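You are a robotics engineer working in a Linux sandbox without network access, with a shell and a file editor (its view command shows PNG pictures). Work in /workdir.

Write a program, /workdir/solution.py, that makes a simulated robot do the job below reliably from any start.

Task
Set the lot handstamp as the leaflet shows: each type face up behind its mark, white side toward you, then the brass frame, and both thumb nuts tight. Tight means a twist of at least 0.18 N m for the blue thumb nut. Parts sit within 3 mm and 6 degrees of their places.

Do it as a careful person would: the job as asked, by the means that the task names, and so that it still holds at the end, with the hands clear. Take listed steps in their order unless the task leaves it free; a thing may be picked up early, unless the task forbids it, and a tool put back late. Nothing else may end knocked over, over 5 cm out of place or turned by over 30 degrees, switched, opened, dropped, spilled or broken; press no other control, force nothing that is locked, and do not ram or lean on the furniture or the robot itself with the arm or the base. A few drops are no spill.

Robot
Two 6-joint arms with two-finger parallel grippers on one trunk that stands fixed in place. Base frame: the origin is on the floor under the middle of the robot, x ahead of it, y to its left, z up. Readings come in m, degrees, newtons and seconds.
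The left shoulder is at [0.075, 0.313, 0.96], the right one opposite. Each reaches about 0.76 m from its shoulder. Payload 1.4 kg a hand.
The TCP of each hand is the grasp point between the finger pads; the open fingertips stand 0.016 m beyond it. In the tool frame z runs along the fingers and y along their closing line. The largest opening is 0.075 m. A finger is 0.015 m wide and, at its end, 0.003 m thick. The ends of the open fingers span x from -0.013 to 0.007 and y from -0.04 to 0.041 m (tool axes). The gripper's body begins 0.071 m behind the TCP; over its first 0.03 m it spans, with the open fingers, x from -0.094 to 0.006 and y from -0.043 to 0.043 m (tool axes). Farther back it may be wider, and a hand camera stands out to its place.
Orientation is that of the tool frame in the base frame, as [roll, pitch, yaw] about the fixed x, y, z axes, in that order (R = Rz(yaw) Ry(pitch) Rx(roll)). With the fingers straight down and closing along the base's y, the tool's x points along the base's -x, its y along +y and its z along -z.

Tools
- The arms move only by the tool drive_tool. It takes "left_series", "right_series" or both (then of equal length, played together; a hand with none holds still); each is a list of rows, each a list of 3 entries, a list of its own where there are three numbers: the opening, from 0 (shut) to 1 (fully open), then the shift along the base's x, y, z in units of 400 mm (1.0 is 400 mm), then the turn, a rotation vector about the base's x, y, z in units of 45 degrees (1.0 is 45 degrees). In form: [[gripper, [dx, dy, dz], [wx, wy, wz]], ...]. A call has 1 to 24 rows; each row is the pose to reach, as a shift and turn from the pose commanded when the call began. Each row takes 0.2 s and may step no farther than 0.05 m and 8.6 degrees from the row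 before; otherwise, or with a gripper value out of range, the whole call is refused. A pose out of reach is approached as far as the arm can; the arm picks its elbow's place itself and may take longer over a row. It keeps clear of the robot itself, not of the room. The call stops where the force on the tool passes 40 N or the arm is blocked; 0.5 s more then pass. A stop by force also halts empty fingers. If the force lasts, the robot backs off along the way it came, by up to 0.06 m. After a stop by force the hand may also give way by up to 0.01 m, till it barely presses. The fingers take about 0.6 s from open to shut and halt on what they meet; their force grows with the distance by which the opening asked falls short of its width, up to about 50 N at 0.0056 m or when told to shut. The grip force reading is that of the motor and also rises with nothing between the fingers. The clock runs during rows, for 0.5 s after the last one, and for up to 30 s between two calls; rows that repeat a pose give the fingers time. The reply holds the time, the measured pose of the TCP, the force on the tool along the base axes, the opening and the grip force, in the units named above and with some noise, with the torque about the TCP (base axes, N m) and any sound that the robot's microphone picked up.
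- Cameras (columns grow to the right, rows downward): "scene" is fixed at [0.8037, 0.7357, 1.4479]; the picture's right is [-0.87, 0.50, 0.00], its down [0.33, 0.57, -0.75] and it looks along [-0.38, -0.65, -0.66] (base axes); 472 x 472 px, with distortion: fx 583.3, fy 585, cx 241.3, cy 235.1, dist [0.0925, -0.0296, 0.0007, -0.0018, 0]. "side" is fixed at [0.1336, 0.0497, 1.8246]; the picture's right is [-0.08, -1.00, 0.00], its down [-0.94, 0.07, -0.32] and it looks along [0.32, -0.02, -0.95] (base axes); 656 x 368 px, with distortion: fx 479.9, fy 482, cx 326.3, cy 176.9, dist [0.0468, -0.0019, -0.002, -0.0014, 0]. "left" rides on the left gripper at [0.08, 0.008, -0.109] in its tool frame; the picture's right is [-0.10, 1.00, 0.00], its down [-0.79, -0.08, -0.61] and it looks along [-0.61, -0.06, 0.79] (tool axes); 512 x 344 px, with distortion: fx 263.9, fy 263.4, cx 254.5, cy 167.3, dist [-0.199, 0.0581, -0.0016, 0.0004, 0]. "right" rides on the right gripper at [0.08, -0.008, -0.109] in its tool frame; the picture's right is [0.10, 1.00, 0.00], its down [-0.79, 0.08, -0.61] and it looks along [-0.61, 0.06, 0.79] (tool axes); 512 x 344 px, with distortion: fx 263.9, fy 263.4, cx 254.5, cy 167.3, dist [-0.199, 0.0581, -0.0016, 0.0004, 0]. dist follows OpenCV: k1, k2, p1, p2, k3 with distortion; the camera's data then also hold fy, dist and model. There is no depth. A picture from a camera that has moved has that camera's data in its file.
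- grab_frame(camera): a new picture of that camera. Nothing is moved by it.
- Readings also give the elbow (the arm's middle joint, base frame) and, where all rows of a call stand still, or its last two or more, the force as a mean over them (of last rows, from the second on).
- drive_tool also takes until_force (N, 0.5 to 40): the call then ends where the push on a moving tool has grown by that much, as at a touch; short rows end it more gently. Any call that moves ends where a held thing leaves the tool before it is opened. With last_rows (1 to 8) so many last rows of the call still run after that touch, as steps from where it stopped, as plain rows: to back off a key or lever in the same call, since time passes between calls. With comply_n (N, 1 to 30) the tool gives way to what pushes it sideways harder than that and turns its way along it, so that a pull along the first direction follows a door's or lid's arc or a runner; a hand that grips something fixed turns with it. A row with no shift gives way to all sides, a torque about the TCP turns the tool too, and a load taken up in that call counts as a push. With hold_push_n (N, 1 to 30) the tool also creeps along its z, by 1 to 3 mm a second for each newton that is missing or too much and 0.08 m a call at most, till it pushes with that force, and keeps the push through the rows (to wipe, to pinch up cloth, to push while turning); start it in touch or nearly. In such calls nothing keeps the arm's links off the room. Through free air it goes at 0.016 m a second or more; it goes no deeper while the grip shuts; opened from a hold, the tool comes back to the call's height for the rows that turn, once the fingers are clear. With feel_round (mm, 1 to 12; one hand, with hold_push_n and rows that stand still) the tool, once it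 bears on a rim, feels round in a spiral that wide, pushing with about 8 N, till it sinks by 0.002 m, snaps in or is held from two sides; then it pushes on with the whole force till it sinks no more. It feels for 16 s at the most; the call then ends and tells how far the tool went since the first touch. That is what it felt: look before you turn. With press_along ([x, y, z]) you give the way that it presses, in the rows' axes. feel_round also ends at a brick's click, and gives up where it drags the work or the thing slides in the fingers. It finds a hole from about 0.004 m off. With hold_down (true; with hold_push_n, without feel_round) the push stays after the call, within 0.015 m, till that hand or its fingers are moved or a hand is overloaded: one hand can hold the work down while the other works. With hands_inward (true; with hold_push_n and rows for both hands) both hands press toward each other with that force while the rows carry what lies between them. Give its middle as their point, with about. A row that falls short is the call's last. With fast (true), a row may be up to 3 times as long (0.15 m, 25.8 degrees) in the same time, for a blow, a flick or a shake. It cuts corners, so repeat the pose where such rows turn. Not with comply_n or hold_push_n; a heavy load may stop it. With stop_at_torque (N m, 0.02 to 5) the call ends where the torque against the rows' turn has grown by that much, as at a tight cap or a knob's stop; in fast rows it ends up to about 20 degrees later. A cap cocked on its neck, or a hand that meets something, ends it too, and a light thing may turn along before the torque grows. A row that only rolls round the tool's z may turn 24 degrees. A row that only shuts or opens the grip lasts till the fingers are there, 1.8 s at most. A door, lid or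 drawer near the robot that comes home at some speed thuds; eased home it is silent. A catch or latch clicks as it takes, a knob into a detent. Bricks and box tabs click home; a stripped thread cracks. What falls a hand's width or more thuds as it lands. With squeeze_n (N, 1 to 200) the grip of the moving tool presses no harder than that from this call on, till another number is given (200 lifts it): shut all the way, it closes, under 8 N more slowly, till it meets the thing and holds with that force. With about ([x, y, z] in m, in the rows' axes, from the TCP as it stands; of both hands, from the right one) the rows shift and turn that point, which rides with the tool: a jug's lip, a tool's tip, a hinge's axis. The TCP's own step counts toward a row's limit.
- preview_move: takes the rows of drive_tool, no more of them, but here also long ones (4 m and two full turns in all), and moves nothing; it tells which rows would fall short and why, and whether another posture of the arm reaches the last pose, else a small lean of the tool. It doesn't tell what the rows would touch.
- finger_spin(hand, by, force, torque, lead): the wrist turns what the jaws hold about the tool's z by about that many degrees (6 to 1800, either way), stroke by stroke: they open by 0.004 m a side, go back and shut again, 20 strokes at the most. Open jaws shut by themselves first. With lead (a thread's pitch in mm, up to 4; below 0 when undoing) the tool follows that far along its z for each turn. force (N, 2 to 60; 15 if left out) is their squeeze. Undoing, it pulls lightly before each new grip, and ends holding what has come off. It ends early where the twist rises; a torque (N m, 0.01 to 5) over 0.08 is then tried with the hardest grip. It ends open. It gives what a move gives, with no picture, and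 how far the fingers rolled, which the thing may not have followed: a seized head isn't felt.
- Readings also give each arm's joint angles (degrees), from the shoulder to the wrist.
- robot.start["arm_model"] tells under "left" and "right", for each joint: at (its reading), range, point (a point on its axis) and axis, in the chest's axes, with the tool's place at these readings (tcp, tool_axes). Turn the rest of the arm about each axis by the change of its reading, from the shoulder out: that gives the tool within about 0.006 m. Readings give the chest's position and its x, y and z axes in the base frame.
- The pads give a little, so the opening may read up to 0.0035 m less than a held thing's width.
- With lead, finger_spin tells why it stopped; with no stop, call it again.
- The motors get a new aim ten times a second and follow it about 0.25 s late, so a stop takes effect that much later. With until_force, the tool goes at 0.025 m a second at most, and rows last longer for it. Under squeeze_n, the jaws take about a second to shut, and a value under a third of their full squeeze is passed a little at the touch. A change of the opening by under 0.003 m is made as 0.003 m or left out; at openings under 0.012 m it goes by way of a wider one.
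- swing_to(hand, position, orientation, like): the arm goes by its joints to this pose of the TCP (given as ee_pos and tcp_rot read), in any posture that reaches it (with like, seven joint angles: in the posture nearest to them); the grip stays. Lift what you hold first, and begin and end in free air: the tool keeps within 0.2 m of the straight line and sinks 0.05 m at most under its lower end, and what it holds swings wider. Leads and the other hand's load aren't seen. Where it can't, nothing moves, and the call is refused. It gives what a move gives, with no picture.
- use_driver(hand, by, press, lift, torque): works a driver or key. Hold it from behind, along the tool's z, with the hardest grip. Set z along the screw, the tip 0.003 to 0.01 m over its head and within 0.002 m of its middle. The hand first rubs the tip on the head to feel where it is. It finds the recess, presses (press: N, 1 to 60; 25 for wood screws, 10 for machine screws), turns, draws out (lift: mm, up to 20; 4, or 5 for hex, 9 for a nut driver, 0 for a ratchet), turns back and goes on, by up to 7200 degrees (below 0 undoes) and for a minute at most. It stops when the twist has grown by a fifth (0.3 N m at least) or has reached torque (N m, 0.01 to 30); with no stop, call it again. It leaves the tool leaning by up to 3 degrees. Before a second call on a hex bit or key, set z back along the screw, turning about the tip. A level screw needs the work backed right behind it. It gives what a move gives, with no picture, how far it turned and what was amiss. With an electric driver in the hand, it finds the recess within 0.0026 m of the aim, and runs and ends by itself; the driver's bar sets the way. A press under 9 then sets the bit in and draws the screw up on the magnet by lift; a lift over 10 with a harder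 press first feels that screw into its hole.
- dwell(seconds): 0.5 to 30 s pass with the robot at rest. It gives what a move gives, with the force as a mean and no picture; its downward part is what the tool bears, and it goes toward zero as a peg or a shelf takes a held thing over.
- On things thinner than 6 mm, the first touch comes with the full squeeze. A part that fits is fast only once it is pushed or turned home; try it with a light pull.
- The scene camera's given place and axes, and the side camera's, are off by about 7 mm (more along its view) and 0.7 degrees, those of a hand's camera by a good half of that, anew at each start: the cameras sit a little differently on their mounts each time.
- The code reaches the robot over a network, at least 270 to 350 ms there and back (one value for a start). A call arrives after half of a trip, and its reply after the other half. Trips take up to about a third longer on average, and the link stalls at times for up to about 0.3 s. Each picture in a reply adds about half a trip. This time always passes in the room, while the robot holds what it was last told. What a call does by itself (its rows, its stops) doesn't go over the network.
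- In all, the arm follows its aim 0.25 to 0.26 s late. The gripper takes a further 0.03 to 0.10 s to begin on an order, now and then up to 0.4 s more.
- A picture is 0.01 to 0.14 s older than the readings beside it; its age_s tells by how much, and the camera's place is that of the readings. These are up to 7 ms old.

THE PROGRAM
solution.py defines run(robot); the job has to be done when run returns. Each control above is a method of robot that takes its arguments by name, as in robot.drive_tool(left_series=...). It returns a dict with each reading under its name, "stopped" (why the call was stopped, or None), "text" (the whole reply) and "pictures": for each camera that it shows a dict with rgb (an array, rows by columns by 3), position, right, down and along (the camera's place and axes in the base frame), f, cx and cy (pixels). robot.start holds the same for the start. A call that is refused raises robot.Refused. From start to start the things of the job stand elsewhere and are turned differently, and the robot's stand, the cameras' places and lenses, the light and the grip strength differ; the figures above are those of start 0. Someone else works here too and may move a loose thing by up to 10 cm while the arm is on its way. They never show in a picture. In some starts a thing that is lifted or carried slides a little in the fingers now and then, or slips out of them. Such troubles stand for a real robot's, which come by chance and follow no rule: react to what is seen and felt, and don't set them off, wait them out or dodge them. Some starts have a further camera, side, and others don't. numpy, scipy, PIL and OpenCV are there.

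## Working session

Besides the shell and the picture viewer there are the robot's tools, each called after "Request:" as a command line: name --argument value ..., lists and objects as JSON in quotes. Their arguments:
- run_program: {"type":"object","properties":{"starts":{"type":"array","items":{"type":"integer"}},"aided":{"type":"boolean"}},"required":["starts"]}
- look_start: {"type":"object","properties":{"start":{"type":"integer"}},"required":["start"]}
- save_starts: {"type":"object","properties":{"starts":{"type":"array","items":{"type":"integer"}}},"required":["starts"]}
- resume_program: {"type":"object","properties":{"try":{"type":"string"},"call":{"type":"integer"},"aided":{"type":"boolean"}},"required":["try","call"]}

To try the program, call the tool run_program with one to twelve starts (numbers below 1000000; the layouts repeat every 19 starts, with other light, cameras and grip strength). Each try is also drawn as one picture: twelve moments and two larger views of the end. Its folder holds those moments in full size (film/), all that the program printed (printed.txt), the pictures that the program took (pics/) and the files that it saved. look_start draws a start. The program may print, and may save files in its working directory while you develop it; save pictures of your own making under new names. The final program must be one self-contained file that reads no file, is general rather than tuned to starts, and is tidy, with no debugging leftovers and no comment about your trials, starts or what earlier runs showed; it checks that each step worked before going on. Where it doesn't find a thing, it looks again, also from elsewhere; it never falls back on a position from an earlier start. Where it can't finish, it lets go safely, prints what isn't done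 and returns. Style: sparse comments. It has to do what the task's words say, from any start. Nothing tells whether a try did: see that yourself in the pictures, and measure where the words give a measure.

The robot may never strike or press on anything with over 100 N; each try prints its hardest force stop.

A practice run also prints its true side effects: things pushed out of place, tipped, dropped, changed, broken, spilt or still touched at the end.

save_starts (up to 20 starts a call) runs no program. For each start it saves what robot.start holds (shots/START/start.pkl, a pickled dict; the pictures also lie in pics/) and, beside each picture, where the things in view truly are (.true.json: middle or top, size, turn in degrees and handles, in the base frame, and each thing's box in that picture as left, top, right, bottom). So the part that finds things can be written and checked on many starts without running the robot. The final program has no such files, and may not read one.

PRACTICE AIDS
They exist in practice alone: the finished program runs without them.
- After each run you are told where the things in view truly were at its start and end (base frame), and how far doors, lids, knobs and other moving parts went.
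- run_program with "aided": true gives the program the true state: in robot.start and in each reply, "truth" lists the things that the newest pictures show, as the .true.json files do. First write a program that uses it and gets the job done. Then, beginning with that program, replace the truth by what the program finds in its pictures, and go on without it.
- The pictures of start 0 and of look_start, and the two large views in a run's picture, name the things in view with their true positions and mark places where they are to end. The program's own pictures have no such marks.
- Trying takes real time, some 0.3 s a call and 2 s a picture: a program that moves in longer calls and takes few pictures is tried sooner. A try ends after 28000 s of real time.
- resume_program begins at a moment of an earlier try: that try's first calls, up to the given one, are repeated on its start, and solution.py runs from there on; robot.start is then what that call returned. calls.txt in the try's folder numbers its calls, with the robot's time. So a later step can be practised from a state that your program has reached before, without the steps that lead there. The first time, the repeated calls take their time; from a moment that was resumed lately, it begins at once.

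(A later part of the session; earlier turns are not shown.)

```bash
cd /workdir && wc -l src/*.py && cat src/g_job.py
```

```text
    86 src/a_geom.py
   256 src/b_model.py
   263 src/c_vision.py
   173 src/c_vision2.py
   294 src/d_arm.py
   131 src/dev.py
    75 src/e_plan.py
   352 src/f_bench.py
   564 src/g_job.py
    23 src/x1.py
    24 src/x10.py
     6 src/x11.py
    13 src/x12.py
    20 src/x2.py
    14 src/x3.py
    23 src/x4.py
    26 src/x5.py
    21 src/x6.py
    16 src/x7.py
     5 src/x8.py
    13 src/x9.py
  2398 total


# ---------------------------------------------------------------- handling

RELAY_COST, DETOUR_COST = 6, 40
NO_WAY = np.inf, None, None, None
SQUEEZES = {'type': 20, 'nut': 25, 'frame': 200}
WEIGHTS = {'type': 0, 'nut': 0, 'frame': 4.4}


class Handler(Bench):
    """Takes parts, passes them on and sets them down."""

    def options(self, body, T, seating, most=10):
        """The cheapest ways to take a thing from a pose or to seat it there: (cost, arm, grip)."""
        grips = [g for g in grips_for(body.kind) if g.seats or not seating]
        obstacles, options = self.obstacles(body), []
        tools = T @ np.array([g.tool for g in grips])
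        for arm in self.arms:
            costs, ways = reach_costs(arm, tools) + [g.cost for g in grips] + self.whims(len(grips)), []
            for k in np.argsort(costs):
                if np.isinf(costs[k]) or len(ways) >= most and costs[k] > sorted(w[0] for w in ways)[most - 1]:
                    break
                ways.append((costs[k] + room_cost(arm, obstacles, tools[k], grips[k], seating), arm, grips[k]))
            options += sorted((w for w in ways if np.isfinite(w[0])), key=by_first)[:most]
        return sorted(options, key=by_first)

    def spots(self, body):
        """Free places where a thing can be set down, to be taken anew."""
        if body.kind == 'frame':
            spots = [yawed((x, y, TABLE), a) for x in (-125, -110) for y in range(-200, 201, 40) for a in (-10, 0, 10)]
        else:
            spots = [yawed((x, y, z), a) for x, z in ((-112, TABLE), (-56, 0)) for y in range(-120, 121, 40)
                     for a in range(0, 360 if body.kind == 'type' else 30, 30)]
        obstacles, outline = self.obstacles(body), body.outline[body.outline[:, 2] < 2] + 12 * Z
        return np.array([T for T in spots if obstacles.distance(carried(T, outline)).min() > 9])

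    def relay(self, body, takes, seats, spots, best=NO_WAY):
        """The best way by a spot, if it beats `best`. Where one spot won't do, it leads toward the middle."""
        obstacles = self.obstacles(body)
        if not takes or not len(spots):
            return best
        there = np.array([cost + reach_costs(arm, spots @ grip.down) for cost, arm, grip in takes])
        back = np.array([cost + reach_costs(arm, spots @ grip.tool) for cost, arm, grip in seats]
                        + [DETOUR_COST + np.abs(yaw_of(spots)) / 15 + np.abs(spots[:, 1, 3]) / 20])
        totals = RELAY_COST + there[:, None] + back + np.abs(spots[:, 1, 3]) / 200 + (spots[:, 2, 3] < 0) / 2
        totals += self.whims(len(spots))

        @functools.cache
        def room(arm, grip, spot, down):
            return room_cost(arm, obstacles, spots[spot] @ (grip.down if down else grip.tool), grip)

        for i, k, spot in zip(*np.unravel_index(np.argsort(totals, None), totals.shape)):
            if not totals[i, k, spot] < best[0] - 1:
                break
            cost = totals[i, k, spot] + room(*takes[i][1:], spot, True)
            if cost < best[0] and k < len(seats):
                cost += room(*seats[k][1:], spot, False)
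            best = min(best, (cost, *takes[i][1:], spots[spot]), key=by_first)
        return best

    def by_spot(self, body, takes, seats=(), best=NO_WAY):
        """Like `relay`; a fallen type that can't be stood up at once is laid down where it can."""
        spots = self.spots(body)
        best = self.relay(body, takes, seats, spots, best)
        if best is not NO_WAY or body.kind != 'type' or body.standing_type or not len(spots):
            return best
        attitude = max(body.attitudes(), key=lambda T: T[2, :3] @ body.T[2, :3])
        rightings = [(reach_costs(arm, spots @ grip.down).min(), arm, grip) for arm in self.arms
                     for grip in grips_for('type') if not grip.seats and (attitude @ grip.tool)[2, 2] < -0.6]
        takes = [(cost, arm, Grip(grip.tool, grip.width, 0)) for cost, arm, grip in takes]
        return self.relay(body, takes, rightings, spots @ attitude)

    def plan(self, body, goal):
        """The cost and the first move of the best way to a goal: arm, grip, and a spot if it goes by one."""
        obstacles, poses = self.obstacles(body), body.poses_alike()
        seats, best, chosen = self.options(body, goal, True, 40), NO_WAY, body.T
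        for seat_cost, arm, grip in seats:
            if seat_cost > min(best[0], 12):
                break
            for cost, T in zip(seat_cost + reach_costs(arm, poses @ grip.tool), poses):
                if cost < best[0] and (cost := cost + room_cost(arm, obstacles, T @ grip.tool, grip)) < best[0]:
                    best, chosen = (cost, arm, grip, None), T
        if seats and best[0] > RELAY_COST + seats[0][0]:
            takes = self.options(body, body.T, False, 10 if body.T[2, 2] > 0.9 else 40)
            best = self.by_spot(body, takes, seats[:10], best)
        if best[3] is None:
            body.T = chosen
        return best

    def pick(self, arm, body, grip):
        self.use(arm)
        self.travel(arm, shifted(body.T @ grip.tool, Z * 45), grip.opening)
        share = 0
        for height, within in ((21, 2), (0, 1.2)):
            self.take_stock(arm)
            share = max(share - 0.1, self.found.get(body, (0, 0))[1])
            if body not in self.bodies or height == 0 and share < 0.4:
                body.sure = False
                raise Trouble('the %s is not where it was' % body.name)
            if np.isinf(room_cost(arm, self.obstacles(body), body.T @ grip.tool, grip)):
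                raise Trouble('no room for the fingers at the ' + body.name)
            arm.settle(shifted(body.T @ grip.tool, Z * height), within)
        arm.set_opening(0, may_stop=True, squeeze_n=SQUEEZES[body.kind])
        if not -4.5 < arm.opening - grip.width < 2.5:
            arm.set_opening(grip.opening)
            self.forget(body)
            raise Trouble('missed the ' + body.name)

        def between_pads(tool):
            return nudged(inv(grip.tool), gap(inv(tool) @ body.T, inv(grip.tool)) * (1, 0, 1, 0, 1, 0))

        body.T = nudged(body.T, gap(arm.tool @ between_pads(arm.tool), body.T) * (1, 1, 0, 0, 0, 1))
        body.doubt = spread((1, 1, 0.2), (0.7, 0.7, 1.5))
        with contextlib.suppress(Unseen):
            self.look(arm)
        arm.anchor = arm.grip = between_pads(arm.tool)
        arm.held, body.holder, arm.way, arm.burden = body, arm, grip, WEIGHTS[body.kind]
        arm.slide(shifted(arm.tool, Z * 45))
        self.look(arm)

    def put(self, arm, spot):
        body = arm.held

        def resting():
            tool = spot @ arm.way.down @ inv(arm.grip @ arm.way.tool)
            lowest = np.vstack([carried(arm.grip, body.outline), finger_points(arm.opening, [17], 5)])
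            return shifted(tool, Z * (carried(spot, body.outline)[:, 2].min() - carried(tool, lowest)[:, 2].min()))

        self.travel(arm, shifted(resting(), Z * 35))
        self.take_stock(arm)
        arm.slide(shifted(resting(), Z * 5))
        arm.slide(shifted(resting(), -Z), 3)
        self.release(arm, 14)
        body.T = nudged(spot, gap(body.T, spot) * (1, 1, 0, 0, 0, 1))
        body.doubt = spread((2, 2, 0.3), (0.5, 0.5, 3))
        body.sure = body.name != UNREAD
        arm.slide(shifted(arm.tool, Z * 45))
        self.take_stock(arm)

    @staticmethod
    def release(arm, extra):
        if arm.burden:
            arm.unload()
        arm.held.holder = None
        arm.held = None
        arm.set_opening(arm.opening + extra)

    def fetch(self, name, goal):
        """Gets a part into a hand that can seat it at its goal."""
        for _ in range(5):
            body = self.find(name, goal[:3, 3])
            _, arm, grip, spot = self.plan(body, goal)
            if arm is None:
                body.sure = False
                break
            self.pick(arm, body, grip)
            if spot is None:
                return arm
            self.put(arm, spot)
        raise Trouble('no way to take the ' + name)

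    def set_aside(self, arm):
        _, _, grip, spot = self.by_spot(arm.held, [(0, arm, arm.way)])
        if spot is None:
            raise Trouble('nowhere to put the ' + arm.held.name)
        arm.way = grip
        self.put(arm, spot)

    def move_aside(self, body):
        _, arm, grip, spot = self.by_spot(body, self.options(body, body.T, False, 40))
        if arm is None:
            raise Trouble('no way to take the ' + body.name)
        self.pick(arm, body, grip)
        self.put(arm, spot)

    def clear_hand(self):
        """Brings the working hand up and empty."""
        arm = self.active or self.arms[0]
        if arm.held:
            arm.set_opening(0, 3, may_stop=True)
            if arm.opening < arm.way.width - 6:
                self.forget(arm.held)
                arm.held, arm.burden = None, 0
        if not arm.held and arm.asked == 0:
            arm.set_opening(arm.opening + 12)
        if arm.tool[2, 3] < 90:
            arm.slide(shifted(arm.tool, Z * 40))
        if arm.held:
            with contextlib.suppress(Unseen):
                self.look(arm)
            self.set_aside(arm)

    def persist(self, step, *arguments, tries=8):
        """Repeats a step till it works."""
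        for attempt in range(tries):
            self.whim = attempt
            try:
                if attempt:
                    self.clear_hand()
                return step(*arguments)
            except Exception as trouble:
                print('Trouble:', trouble)
                if attempt == tries - 1:
                    raise

    def work(self, arm, poses, pace):
        """Takes the held thing through some poses that may lie beyond what it touches."""
        tools = [arm.tool] + [T @ inv(arm.grip) for T in poses]
        paces = np.broadcast_to(pace, len(poses))
        arm.follow(np.vstack([arm.line(a, b, p, False) for a, b, p in zip(tools, tools[1:], paces)]))

    def ease_down(self, arm, goal, ledges):
        """Works the held thing down to its goal on the block, past the ledges that it may land on."""
        def at(x, y, z):
            return self.block.T @ goal @ pose((x, y, z)) @ inv(arm.grip)

        def off():
            return (inv(self.block.T @ goal) @ arm.held.T)[:3, 3]

        def passes(top, below):
            arm.tremble([at(0, 0, z) for z in np.linspace(off()[2], top - 2, int(abs(off()[2] - top)) + 2)],
                        strength=0.8, fade=4)
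            centre, rows = np.zeros(2), np.arange(18)
            for radius in (0, 1.3, 2.2, 3, 1.7):
                if off()[2] < below:
                    break
                angles = rows * 0.5 + self.rng.uniform(0, 2 * np.pi)
                ring = radius * np.interp(rows, (0, 3, 15, 17), (0, 1, 1, 0)) * [np.cos(angles), np.sin(angles)]
                push = np.minimum(rows / 3, 1) * (2 + 0.3 * arm.burden)
                arm.tremble([at(*xy, top - 2) for xy in centre + ring.T], -push[:, None] * Z, 0.8, 5)
                centre = np.clip(centre - 0.6 * off()[:2], -3, 3)
            return off()[2] < below

        hover = ledges[0][0] + 7
        self.travel(arm, at(0, 0, hover + 16))
        self.look(arm)
        for _ in range(6):
            for _ in range(2):
                arm.poise(at(0, 0, hover), tries=2)
                self.look(arm)
            if all(passes(*ledge) for ledge in ledges):
                self.look(arm)
                if off()[2] < ledges[-1][1] + 1:
                    return
            arm.tremble([at(0, 0, z) for z in np.linspace(off()[2], hover + 2, 12)], strength=0.7, fade=4)
        raise Trouble('the %s would not go on' % arm.held.name)


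# --------------------------------------------------------------------- job

NUT_OPENING, THREAD = 42, 1.0
# Twists in N m that count as tight, stroke by stroke; they allow for the friction in the readings.
TWISTS = 0.45, 0.45, 0.4, 0.36, 0.33
NUT_SEAT = BLOCK_TOP + FRAME_THICK


class Job(Handler):
    def __init__(self, robot):
        super().__init__(robot)
        self.side, self.line, self.frame, self.nuts, self.tight = 1, [], None, {}, set()

    def slot_place(self, count, side):
        """The pose of a type in a row that is packed from the slot's end toward -side."""
        return self.block.T @ pose((0, side * ((count + 0.5) * TYPE_WIDTH - SLOT_END), SLOT_FLOOR))

    def choose_side(self):
        """Chooses the end of the slot to begin at."""
        types, costs = {glyph: self.find('type ' + glyph) for glyph in LINE}, {}
        for side in (1, -1):
            poses, costs[side] = {body: body.T for body in types.values()}, 0
            for count, glyph in enumerate(LINE[::side]):
                costs[side] += min(self.plan(types[glyph], self.slot_place(count, side))[0], 100)
                types[glyph].T = self.slot_place(count, side)
            for body, T in poses.items():
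                body.T = T
        self.side = min(costs, key=costs.get)

    def seat_type(self):
        """Sets the next type down along its neighbour."""
        count, side = len(self.line), self.side

        def at(x, y, z, tip=4):
            return self.slot_place(count, side) @ pose((x, side * y, z), turn(Y * tip * DEG))

        def off():
            return (inv(at(0, 0, 0, 0)) @ body.T)[:3, 3] * (1, side, 1)

        arm = self.fetch('type ' + LINE[::side][count], at(0, 0, 0, 0))
        body, last = arm.held, count == len(LINE) - 1
        self.travel(arm, at(-2, 5, 44) @ inv(arm.grip))
        self.look(arm)
        for more in range(5):
            arm.settle(at(-2, 4, 17) @ inv(arm.grip), 1.5, 2)
            self.look(arm)
            along, press = (-0.5 - more if count else 5), -2 - more
            self.work(arm, [at(-2.5, along, 14), at(-2.5, along, 6), at(6 + more, along, 5), at(2, -1, press)], (3, 3, 2, 3))
            if off()[2] < 6.5:
                self.work(arm, [at(1, -1, press, 0), at(0, -5, press - 1, 0)], (4, 2))
                self.look(arm)
                if off()[2] < 2.5 and abs(off()[1]) < 2.5:
                    break
        else:
            raise Trouble('the %s would not go into the slot' % body.name)
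        if last:
            self.work(arm, [at(0, 8, -2, 0)], 2)
        self.release(arm, 9)
        body.T = at(0, np.clip(off()[1], 0, 3 if last else 1), 0, 0)
        body.doubt, body.seated = spread((0.2, 0.7, 0.1), 0.4), True
        self.line.append(body)
        arm.slide(shifted(arm.tool, Z * 40))

    def add_type(self):
        if self.whim:
            self.check_line()
        if len(self.line) < len(LINE):
            self.clear_block('type ' + LINE[::self.side][len(self.line)])
            self.seat_type()
            self.look(self.active)
            if self.offset(self.line[-1]) is None:
                self.check_line()

    def offset(self, body):
        """How far along the slot the last picture shows a type from its mark; None unless it sits right."""
        mark = self.block.T @ pose((0, (LINE.index(body.name[-1]) - 3.5) * PITCH, SLOT_FLOOR))
        face = Face(self.view, body.T[:3, 3] + FACE * Z)
        _, fit, T = face.best(face.like(body.name, mark, 20))
        off = gap(inv(mark) @ T, pose())
        if fit > 0.7 and face.lead(body.name, mark) > -0.03 and abs(off[0]) < 1.8 and abs(off[1]) < 4.5:
            body.T = mark @ pose(off[1] * Y)
            return off[1]

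    def offsets(self, types):
        """The offsets of some seated types, from as many views from the front as it takes."""
        offsets = [None] * len(types)
        for whim in (0, 4, 8):
            unread = [body for body, offset in zip(types, offsets) if offset is None]
            if unread:
                self.look(self.view_from(np.mean([b.middle for b in unread], 0) + 12 * Z, 50, facing=0, whim=whim))
                offsets = [self.offset(body) if offset is None else offset for body, offset in zip(types, offsets)]
        return offsets

    def check_line(self):
        """Reads the line; from the first type on that doesn't sit right, its types count as loose again."""
        offsets, wrong = self.offsets(self.line), []
        while None in offsets:
            body = self.line.pop()
            body.seated, body.sure = False, True
            if offsets.pop() is None:
                wrong.append(body.name)
                self.forget(body)
        for name in wrong:
            print('Trouble: the %s does not sit right' % name)
            self.find(name)

    def clear_block(self, wanted):
        """Moves what lies loose on the block away, unless it is just the part wanted next."""
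        strays = [body for body in self.loose() if (np.abs(body.middle[:2]) < (30, 115)).all()]
        if [body.name for body in strays] != [wanted]:
            for body in sorted(strays, key=lambda b: -self.side * b.middle[1]):
                self.move_aside(body)

    def set_line(self):
        self.persist(self.choose_side)
        for _ in range(3 * len(LINE)):
            self.persist(self.add_type)
            if len(self.line) == len(LINE):
                self.persist(self.check_line)
            if len(self.line) == len(LINE):
                return
        raise Trouble('the line does not read right')

    def lay_frame(self):
        goal = pose(Z * BLOCK_TOP)
        self.clear_block(FRAME)
        arm = self.fetch(FRAME, self.block.T @ goal)
        frame = arm.held
        self.ease_down(arm, goal, [(24.5, 21), (18, 14.5), (0, 2.5)])
        self.release(arm, 10)
        frame.T, frame.doubt, frame.seated = self.block.T @ goal, spread((0.7, 0.7, 1), (0.5, 0.5, 0.4)), True
        self.frame, self.block.doubt = frame, spread((1, 1, 0.05), (0.02, 0.02, 0.4))
        for body in self.line:
            body.doubt = spread((0.7, 1.5, 0.1), 0.4)
        arm.slide(shifted(arm.tool, Z * 45))

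    def set_frame(self):
        if self.frame is None:
            self.lay_frame()
        frame = self.frame
        for whim in (0, 4, 8):
            self.look(self.view_from(frame.middle, 80, whim=whim) if whim else self.active)
            off = carried(inv(self.block.T) @ frame.T, frame.outline) - frame.outline - BLOCK_TOP * Z
            if self.found.get(frame, (0, 0))[1] > 0.55 and np.abs(off).max() < 2.5:
                return
        self.frame = None
        self.forget(frame)
        raise Trouble('the frame does not lie flat on the block')

    def spread_line(self):
        """Shares the slot's play out, so that no type is left far from its mark."""
        for _ in range(4):
            offsets = self.offsets(self.line)
            if None in offsets:
                raise Trouble('the line does not read right')
            worst = max(offsets, key=abs)
            if abs(worst) < 2:
                return
            body = sorted(self.line, key=lambda b: worst * b.T[1, 3])[2]
            obstacles, grips = self.obstacles(*self.line), [g for g in grips_for('type') if g.seats]
            tools = shifted(body.T, 2 * Z) @ np.array([g.tool for g in grips])
            cost, arm, tool = min(((cost + grip.cost + room_cost(arm, obstacles, tool, grip), arm, tool) for arm in self.arms
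                                   for cost, grip, tool in zip(reach_costs(arm, tools), grips, tools)), key=by_first)
            if np.isinf(cost):
                raise Trouble('no way to shift the types')
            self.use(arm)
            self.travel(arm, shifted(tool, Z * 30), 30)
            self.look(arm)
            arm.settle(tool, 1.2)
            arm.set_opening(0, squeeze_n=10)
            arm.slide(shifted(arm.tool, -8 * np.sign(worst) * Y), 2, may_stop=True)
            arm.set_opening(26)
            arm.slide(shifted(arm.tool, Z * 35))
        raise Trouble('a type stays too far from its mark')

    def start_nut(self, stud):
        goal = pose((0, stud, STUD_TOP))
        arm = self.fetch(NUT, shifted(self.block.T @ goal, -4 * Z))
        nut = arm.held
        self.ease_down(arm, goal, [(0, -2.6)])
        self.release(arm, 16)
        nut.T, nut.doubt, nut.seated = shifted(self.block.T @ goal, Z * -3.8), spread((0.7, 0.7, 1), 0.3), True
        self.nuts[stud] = nut
        arm.slide(shifted(arm.tool, Z * 30))

    def strokes_for(self, centre):
        """The arm, tilt and yaws of the longest stroke that can be made round a stud."""
        obstacles = self.obstacles(self.block, self.frame, *self.nuts.values())
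        yaws, best = np.arange(-180, 181, 10), (0, None)
        for arm, tilt in itertools.product(self.arms, (0, 10, 20, 30, 40, -10, -20, -30)):
            tools = pose(centre) @ np.array([nut_grip(yaw, tilt) for yaw in yaws])
            good = reach_costs(arm, tools) < 2.5
            good[good] = clearance(arm, obstacles, tools[good], NUT_OPENING) > 2
            for run in (list(run) for ok, run in itertools.groupby(yaws, dict(zip(yaws, good)).get) if ok):
                run = run[max(len(run) - 18, 0) // 2:][:18]
                merit = run[-1] - run[0] - abs(tilt) / 2 + 15 * (arm is self.active)
                if len(run) > 2:
                    best = max(best, (merit, arm, tilt, run[-1], run[0]), key=by_first)
        if best[1] is None:
            raise Trouble('no room to turn a nut')
        return best[1:]

    def fit_nut(self, stud):
        """Starts a nut on a stud, runs it down with light strokes and tightens it."""
        def seat():
            return carried(self.block.T, np.array([[0, stud, NUT_SEAT]]))[0]

        def at(yaw):
            return pose(np.r_[seat()[:2], nut.T[2, 3]]) @ nut_grip(yaw, tilt)

        def sweep(begin, end):
            return arm.joints_for(np.array([at(yaw) for yaw in np.linspace(begin, end, abs(end - begin) // 7 + 2)]))[0]

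        def twist():
            return arm.reply[arm.side + '_wrist_torque'][2]

        def give_up(why):
            self.forget(self.nuts.pop(stud))
            raise Trouble('the nut ' + why)

        def gauge():
            for _ in range(3):
                nut.doubt = spread((0.5, 0.5, 1), 0.2)
                self.look(arm)
                if self.found.get(nut, (0, 0))[1] > 0.45:
                    return nut.T[2, 3] - seat()[2]
            give_up('is not on its stud')

        def stroke():
            """A light stroke: how far it went, and whether the nut held it back."""
            arm.set_opening(0, 1, may_stop=True, squeeze_n=10)
            whole = arm.follow(sweep(first, last), may_stop=True, stop_at_torque=0.1)
            if whole:
                idle.append(twist())
            end = min(range(first, last - 1, -2), key=lambda yaw: norm(gap(arm.tool, at(yaw))[3:]))
            arm.set_opening(NUT_OPENING, 1)
            nut.T = shifted(nut.T, -Z * np.clip(nut.T[2, 3] - seat()[2], 0, (first - end) / 360 * THREAD))
            arm.follow(sweep(end, first))
            return first - end, not whole or idle[-1] > np.median(idle) + 0.1

        def hard_stroke():
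            """A short stroke with the hardest grip; gives the twist that the nut bore."""
            arm.set_opening(0, 1, may_stop=True, squeeze_n=200)
            felt = [0]
            for yaw in range(first - 3, max(last, first - 36) - 1, -3):
                arm.send(np.tile(arm.aim_for(at(yaw)), (2, 1)), 0, may_stop=True)
                felt.append(twist() - np.median(idle))
                if felt[-1] > TWISTS[0] or arm.opening < 22 or norm(gap(arm.tool, at(yaw))[:2]) > 5:
                    break
            arm.set_opening(NUT_OPENING, 1)
            arm.follow(sweep(yaw, first))
            return max(felt)

        def tighten():
            for enough in TWISTS:
                felt = hard_stroke()
                if felt > enough or felt < 0.15:
                    break
            return felt > enough

        if stud not in self.nuts:
            self.start_nut(stud)
        nut = self.nuts[stud]
        arm, tilt, first, last = self.strokes_for(seat())
        self.use(arm)
        self.travel(arm, shifted(at(first), Z * 30), NUT_OPENING)
        gauge()
        arm.settle(at(first), 1.2)
        idle, turned, gauged = [0], 0, [(0, gauge())]
        while turned < 12 * 360:
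            angle, snug = stroke()
            turned += max(angle, 30)
            if snug or turned > gauged[-1][0] + 330:
                gauged.append((turned, gauge()))
                height = gauged[-1][1]
                stalled = [turned - then for then, was in gauged if was < height + 0.5][0]
                if height < 2 and (snug or stalled > 330) and tighten():
                    self.tight.add(stud)
                    arm.slide(shifted(arm.tool, Z * 35))
                    return
                if height > 4 and stalled > 900:
                    give_up('does not take the thread')
        raise Trouble('the nut does not get tight')

    def do(self):
        self.persist(self.survey, tries=1)
        self.set_line()
        self.persist(self.set_frame)
        self.persist(self.spread_line, tries=3)
        for stud in (STUD_Y, -STUD_Y):
            self.persist(self.fit_nut, stud)

    def leave(self):
        arm = self.active
        if arm:
                self.persist(self.clear_hand)
            if arm.held:
                arm.slide(shifted(arm.tool, -Z * arm.tool[2, 3]), may_stop=True, until_force=6)
                self.release(arm, 14)
            self.persist(self.park, arm)

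    def undone(self):
        missing = ['type ' + glyph for glyph in LINE[::self.side][len(self.line):]]
        return missing + [FRAME] * (self.frame is None) + ['%d tight nuts' % (2 - len(self.tight))] * (len(self.tight) < 2)


def run(robot):
    job = Job(robot)
    for stage in (job.do, job.leave):
        try:
            stage()
        except Exception as trouble:
            print('Stopped:', trouble)
    print('Not done: ' + ', '.join(job.undone()) if job.undone() else 'The handstamp is set.')
```

```bash
cd /workdir && cat src/f_bench.py
```

```text
# ------------------------------------------------------------------- bench

class Bench:
    """The arms and all that is known of the things before them."""

    def __init__(self, robot):
        self.robot = robot
        self.rng = np.random.default_rng(0)
        self.arms = [Arm(robot, side) for side in ('left', 'right')]
        self.board, self.block = make_board(), make_block()
        self.bodies = [self.board, self.block, make_leaflet()]
        self.active = self.view = None
        self.found, self.last_seen = {}, {}
        self.whim = 0

    def loose(self):
        return [b for b in self.bodies if b.kind != 'fixed' and b.holder is None and not b.seated]

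    def obstacles(self, *without):
        return Boxes([b for body in self.bodies if body.holder is None and body not in without
                      for b in body.solid.placed(body.T)])

    def whims(self, count, size=0):
        """Random costs, so that what has failed is next tried in another way."""
        return (size + self.whim) * self.rng.random(count)

    def forget(self, body):
        self.bodies.remove(body)
        self.last_seen[body.name] = body.middle

    # Moving

    def travel(self, arm, goal, opening=None):
        """Goes to a tool pose by the shortest of a few ways that keeps clear of everything."""
        obstacles, start = self.obstacles(), arm.tool
        load = carried(arm.grip, arm.held.outline) if arm.held else None
        width = max(arm.opening, opening or 0)
        if arm.joints_for(goal)[1] < 2 or clearance(arm, obstacles, [goal], width, load)[0] < 0:
            raise Trouble('a pose is out of the %s hand\'s reach' % arm.side)
        best = -np.inf, None
        for level, back in itertools.product((0, 110, 150), (0, 40, 80, 130)):
            ends = [shifted(T, (-0.25 * rise, 0, rise)) for T in (start, goal) for rise in [max(level - T[2, 3], 0)]]
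            vias = ends + [shifted(T, (-max(back + min(T[0, 3], 0), 0), 0, 0)) for T in ends]
            q, room = arm.joints_for(np.array([vias[0], vias[2], vias[3], vias[1], goal]))
            path = arm.paced(np.vstack([arm.joints, q[(room > 3) | (np.arange(5) == 4)]]))
            tools = arm.tools_at(path)
            needed = np.minimum.reduce([np.full(len(path), 14.0)] + [
                clearance(arm, obstacles, [T], width, load)[0] - 1.5 + 0.2 * norm(tools[:, :3, 3] - T[:3, 3], axis=1)
                for T in (start, goal)])
            best = max(best, ((clearance(arm, obstacles, tools, width, load) - needed).min(), path), key=by_first)
            if best[0] >= 0:
                break
        if best[0] < -6:
            raise Trouble('no free way for the %s hand' % arm.side)
        arm.follow(best[1], opening)

    def park(self, arm):
        goal = arm.base @ pose((230, 480 * arm.mirror, 950), DOWN)
        if norm(gap(goal, arm.tool)[:3]) > 40:
            self.travel(arm, goal)

    def use(self, arm):
        if self.active is not arm:
            self.park(self.arms[1 - self.arms.index(arm)])
            self.active = arm

    def view_from(self, target, distance, arms=None, facing=None, whim=0, spare=15, opening=FULL_OPENING):
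        """Brings a hand to where a point lies some way beyond its fingertips, in its camera's sight."""
        ways = np.array(list(itertools.product(range(-120, 121, 20), range(-20, 41, 15), (1, 1.35))))
        tools = np.array([grip_pose(target, yaw, tilt) @ pose(-Z * distance * far) for yaw, tilt, far in ways])
        yaws, tilts, fars = ways.T
        taste = (yaws / 60) ** 2 if facing is None else 12 * np.sin((yaws - facing) * DEG) ** 2
        taste = taste + ((tilts - 12) / 20) ** 2 + 6 * (fars - 1) + self.whims(len(ways), whim)
        arms, obstacles = arms or self.arms, self.obstacles()
        costs = np.array([reach_costs(arm, tools) + taste + 1.5 * (arm is not self.active) for arm in arms])
        for k, i in zip(*np.unravel_index(np.argsort(costs, None)[:np.isfinite(costs).sum()], costs.shape)):
            eye = (tools[i] @ arms[k].mount)[:3, 3]
            if (clearance(arms[k], obstacles, tools[i:i + 1], opening)[0] > spare
                    and obstacles.cast(eye, unit(target - eye)[None])[0][0] > norm(target - eye) - 45):
                self.use(arms[k])
                self.travel(arms[k], tools[i], opening)
                return arms[k]
        raise Trouble('no place to look from')

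    # Seeing

    def place_camera(self, view, doubt):
        """Moves a view's camera to where the things at rest fit best; gives the share of edges that do."""
        expected = view.T
        edges = Edges(view, self.bodies, 5, [body for body in self.bodies if body.holder is None])
        if len(edges) < 30:
            return 0

        def tried(start, reaches=(8, 5, 3, 2)):
            view.T = start
            return align(view, edges, expected, doubt, reaches), view.T

        best = tried(expected)
        if best[0] < 0.7 or np.trace(doubt[:3, :3]) > 200:
            faces = np.array([carried(b.T, FACE * Z[None])[0] for b in self.bodies if b.kind == 'type'])
            view.T = expected
            best = max([best] + [tried(T) for T in camera_guesses(view, 2 * doubt, faces.reshape(-1, 3))], key=by_first)
        for k in range(60):
            if best[0] > 0.7 - 0.004 * k:
                break
            centre, size = (best[1], 0.1) if k % 2 else (expected, 1 + k / 10)
            start = nudged(centre, self.rng.multivariate_normal(np.zeros(6), size * doubt))
            best = max(best, tried(start, (12, 8, 5, 3, 2)), key=by_first)
        view.T = best[1]
        return best[0]

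    def look(self, arm):
        """Takes a picture and updates the arm's calibration and the things in view."""
        view = self.view = arm.picture()
        expected, self.found = view.T, {}
        for _ in range(2):
            view.T, doubt = expected, arm.camera_doubt()
            self.share = self.place_camera(view, doubt)
            if self.share > 0.4:
                break
            arm.distrust()
        else:
            raise Unseen('the %s camera does not make out the board' % arm.side)
        if arm.held:
            self.follow_held(arm)
        self.edges = Edges(view, self.bodies)
        camera_doubt, found = adjust(view, self.edges, expected, doubt, (5, 4, 3, 3, 2, 2))
        arm.learn(view.T, camera_doubt)
        for body, (T, body_doubt, count, share) in found.items():
            self.found[body] = count, share
            if count < 12 or share < 0.45 or body is self.board:
                continue
            if body.holder:
                arm.grip = arm.mount @ inv(view.T) @ T
            else:
                body.T, body.doubt = T, (body_doubt + body.doubt) / 2
                body.sure |= not body.standing_type and count > 25 and share > 0.6
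        arm.carry()

    def fit_alone(self, body):
        """How well one body's edges can be fitted to the last picture, and its pose then."""
        edges = Edges(self.view, [b for b in self.bodies if b is not body] + [body], only=[body])
        if len(edges) < 12:
            return 0, body.T
        T, _, count, share = adjust(self.view, edges, self.view.T, spread(0.001, 0.001), (5, 4, 3, 2, 2))[1][body]
        return share * min(count / 25, 1), T

    def follow_held(self, arm):
        """Expects the held thing as it was taken, unless the last picture shows that it has slid."""
        body, tool = arm.held, self.view.T @ inv(arm.mount)
        pads, taken = tool @ pose(10 * Z), tool @ arm.anchor

        def fitted(T, slack):
            A = lever(T[:3, 3] - pads[:3, 3]) @ np.kron(np.eye(2), pads[:3, :3])
            body.T, body.doubt = T, A @ spread((1.2 * slack, 0.3, 0.6 * slack), (0.5, 1.5 * slack, 0.5)) @ A.T
            return self.fit_alone(body)

        if fitted(taken, 1)[0] < 0.5 and self.obstacles().distance(carried(taken, body.outline)).min() > 4:
            slides = [pads @ pose((x, 0, z), turn(Y * a * DEG)) @ inv(pads) @ taken
                      for x, z, a in itertools.product((-4, 0, 4), (0, 4), (-10, 0, 10))]
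            share, slid = max((fitted(T, 2) for T in slides), key=by_first)
            taken = slid if share > 0.75 else taken
        fitted(taken, 1)
        body.T = taken
        arm.anchor = arm.grip = inv(tool) @ taken

    def in_sight(self, points, body=None, farthest=330):
        """The share of some points that the last picture shows."""
        sight = points - self.view.place
        reach = self.obstacles(body).cast(self.view.place, unit(sight))[0]
        return np.mean(self.view.shows(points) & (norm(sight, axis=1) < np.minimum(reach + 4, farthest)))

    def is_borne(self, points):
        """Whether a thing with this outline would rest on the board or beside it."""
        frames = [b for b in self.bodies if b.seated and b.kind == 'frame']
        ground = Boxes([b for body in [self.board, self.block] + frames for b in body.solid.placed(body.T)])
        tops = ground.tops(points - 5 * unit((points - points.mean(0)) * (1, 1, 0)))
        behind_leaflet = points[:, 0].mean() > 66 and points[:, 1].mean() > -80
        return abs(tops.max() - points[:, 2].min()) < 4 and points[:, 0].mean() < 250 and not behind_leaflet

    def covered_by(self, bodies):
        """The pixels of the last picture that some bodies or the hand cover."""
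        mask = self.view.hidden.copy()
        for body in bodies:
            points = carried(body.T, body.outline)
            if self.view.shows(points, 0).any():
                cv2.fillConvexPoly(mask, cv2.convexHull(np.round(self.view.project(points)).astype(np.int32)), 1)
        return cv2.dilate(mask, np.ones((7, 7), np.uint8)) > 0

    def take_stock(self, arm, fallen_types=False):
        """Looks, forgets the parts that have left their places and adds those that are new."""
        self.look(arm)
        paint, before = paints(self.view, arm.tint), list(self.bodies)
        for body in self.loose():
            if body.standing_type:
                continue
            support, covered = likeness(self.view, paint, body, body.T[None])
            count, share = self.found.get(body, (0, 1))
            shown = self.in_sight(carried(body.T, body.outline), body)
            if shown > 0.3 and (support[0] < 0.1 * covered[0] or count > 20 and share < 0.4 and not body.sure
                                or count > 25 and share < 0.2):
                self.forget(body)
        self.read_types(paint)
        self.spot_parts(paint, 'nut', make_nut)
        self.spot_parts(paint, 'brass', make_frame)
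        if fallen_types:
            self.spot_parts(paint, 'type', functools.partial(make_type, '?'))
        if any(body not in before for body in self.bodies):
            self.look(arm)

    def read_types(self, paint):
        view, red, top = self.view, paint[RED] > 0.7, CORNERS * (7, 6, 0)

        def legible(place, farthest=320, flattest=0.55):
            sight = view.place - place
            return norm(sight) < farthest and unit(sight)[2] > flattest and view.shows(place + top).all()

        standing = [b for b in self.loose() if b.standing_type]
        missing = [b for b in standing if legible(b.T[:3, 3] + FACE * Z, 300)
                   and self.in_sight(b.T[:3, 3] + FACE * Z + top, b) == 1 and self.found.get(b, (0, 0))[1] < 0.6]
        for pixel in patches(red & ~self.covered_by(b for b in self.bodies if b.seated or b.holder), 10):
            places = [view.on_level([pixel], level + FACE)[0] for level in LEVELS]
            faces = [Face(view, p) for p in places if legible(p) and self.is_borne(p + top - FACE * Z)]
            face = max(faces, key=lambda f: f.fit - abs(f.T[2, 3]) / 1000, default=None)
            if face is None or face.fit < 0.7:
                continue
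            new, close = make_type(face.name[-1], face.T), legible(face.T[:3, 3] + FACE * Z, 260, 0.65)
            body = min(standing, key=lambda b: norm((b.T - face.T)[:2, 3]), default=None)
            away = norm((body.T - face.T)[:2, 3]) if body else np.inf
            if away < 11:
                missing = [b for b in missing if b is not body]
                lead = face.lead(body.name, body.T)
                if away < 3 and lead > -0.04 * body.sure or body.sure and not close:
                    body.sure |= close and lead > 0.04
                    continue
                standing.remove(body)
                self.forget(body)
            elif likeness(view, paint, new, new.T[None])[0][0] < 0 and self.fit_alone(new)[0] < 0.6:
                continue
            new.sure = close and face.lead(face.name, face.T) > 0.04
            for twin in self.loose():
                twin.sure &= twin.name != new.name
            self.bodies.append(new)
        for body in missing:
            self.forget(body)

    def spot_parts(self, paint, material, make):
        """Adds parts that lie flat, from patches of their colour that nothing known accounts for."""
        view, sample = self.view, make(pose())
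        known = [b for b in self.bodies if b.kind == sample.kind or b.kind != 'fixed' and material == 'type']
        mask = (paint[MATERIALS.index(material)] > 0.3) & ~self.covered_by(known)
        size = np.ptp(sample.outline, axis=0).max()
        for pixel in patches(cv2.erode(mask.astype(np.uint8), np.ones((3, 3))), 60)[:5]:
            fits = []
            for level, attitude in itertools.product(LEVELS, sample.attitudes()):
                place = view.on_level([pixel], level + 7)[0] - 7 * Z
                seeds = [yawed(place, yaw) for yaw in range(0, 360, 15)]
                seeds = [T for T in seeds if self.is_borne(carried(T @ attitude, sample.outline))]
                if seeds and norm(place - view.place) < 380:
                    sizes = np.array([3, size / 12, 0, 0, 0, 8 * DEG])
                    fits.append(fit_shape(view, paint, sample, seeds, attitude, sizes, self.rng))
            best = 0.5, None
            for _, purity, T in sorted(fits, key=by_first, reverse=True)[:4]:
                points = carried(T, sample.outline)
                if (purity > 0.4 and self.is_borne(points) and self.in_sight(points, farthest=400) > 0.5
                        and self.obstacles(self.board, self.block).distance(points).min() > -3):
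                    best = max(best, self.fit_alone(make(T)), key=by_first)
            if best[1] is not None:
                self.bodies.append(make(best[1]))

    def find(self, name, near=np.zeros(3)):
        """The loose part of a name, or else a fallen type that may be it; looks for it as far as needed."""
        grid = np.array(list(itertools.product((-120, -10), range(-290, 291, 145), [15])) + [(120, -160, 15), (120, -290, 15)])
        last = self.last_seen.get(name)
        places = sorted(grid, key=lambda p: norm(p - (near if last is None else last)))
        places = ([] if last is None else [np.r_[last[:2], 15]]) + places + places
        kin, visited = name.split()[0], []

        def visits(body):
            return sum(norm(body.middle - place) < 15 for place in visited)

        for _ in range(70):
            parts = [b for b in self.loose() if b.name.startswith(kin)]
            parts.sort(key=lambda b: (b.name != name, norm(b.middle - near)))
            for body in parts:
                if body.sure and body.name in (name, UNREAD):
                    return body
            body = next((b for b in parts if not b.sure and visits(b) < 3), None)
            if not body and not places:
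                break
            with contextlib.suppress(Trouble):
                if body:
                    visited.append(body.middle)
                    arm = self.view_from(body.middle, 110 if body.kind == 'frame' else 55, whim=4 * (visits(body) - 1),
                                         facing=yaw_of(body.T) if body.standing_type else None)
                else:
                    arm = self.view_from(places.pop(0), 90, whim=4 * (len(places) < len(grid)))
                self.take_stock(arm, kin == 'type' and not (body and body.standing_type))
        raise Trouble('the %s was not found' % name)

    # Getting to know the place

    def find_work(self):
        """Places the work frame roughly, from the red type faces in their racks."""
        pictures = self.robot.start['pictures']
        for attempt in range(4):
            finds = {name: find_board(View(p, camera_pose(p))) for name, p in pictures.items()}
            good = [T for name, (filled, T) in finds.items()
                    if filled >= 7 and (attempt or name not in ('left', 'right'))]
            if good:
                origin = nudged(good[0], np.mean([gap(T, good[0]) for T in good], 0))
                for arm in self.arms:
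                    arm.base = inv(origin)
                return
            for arm in self.arms[:attempt]:
                arm.slide(grip_pose((300, (300 - 40 * attempt) * arm.mirror, 1020), -20 * arm.mirror, 0))
            pictures = {name: self.robot.grab_frame(camera=name)['pictures'][name] for name in pictures}
        raise Trouble('the stamp board was not found')

    def calibrate(self, arm, target):
        """Fits a hand's camera to its fingers, and the arm to the board."""
        mount = arm.mount
        for whim in (0, 3, 6, 9):
            self.view_from(target, 150, [arm], whim=whim, spare=40, opening=30)
            shots = [(arm.picture(), arm.opening)]
            arm.set_opening(FULL_OPENING)
            score, arm.mount = fit_mount(shots + [(arm.picture(), arm.opening)], mount, arm.mirror, self.rng)
            if score > 0.45 - 0.04 * whim:
                with contextlib.suppress(Unseen):
                    self.look(arm)
                    arm.tint = board_tint(self.view, self.bodies)
                    return
        raise Trouble('the %s camera does not make out the board' % arm.side)

    def survey(self):
        self.find_work()
        self.bodies += [make_type('?', pose((*place, 0))) for place in RACK_PLACES]
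        for arm in self.arms:
            rack = np.r_[RACK_PLACES[RACK_PLACES[:, 1] * arm.mirror > 0].mean(0), FACE]
            self.calibrate(arm, rack - 30 * arm.mirror * Y)
            self.take_stock(self.view_from(rack, 70, [arm]))
        self.find(FRAME, np.array([120, -200, 15]))
        for whim in (0, 3, 6):
            arm = self.view_from(BLOCK_TOP * Z, 60, whim=whim)
            self.look(arm)
            self.look(arm)
            if self.found.get(self.block, (0, 0))[1] > 0.7:
                self.block.print_edges = learn_marks(self.view, self.block)
                return
        raise Trouble('the block was not made out')
```

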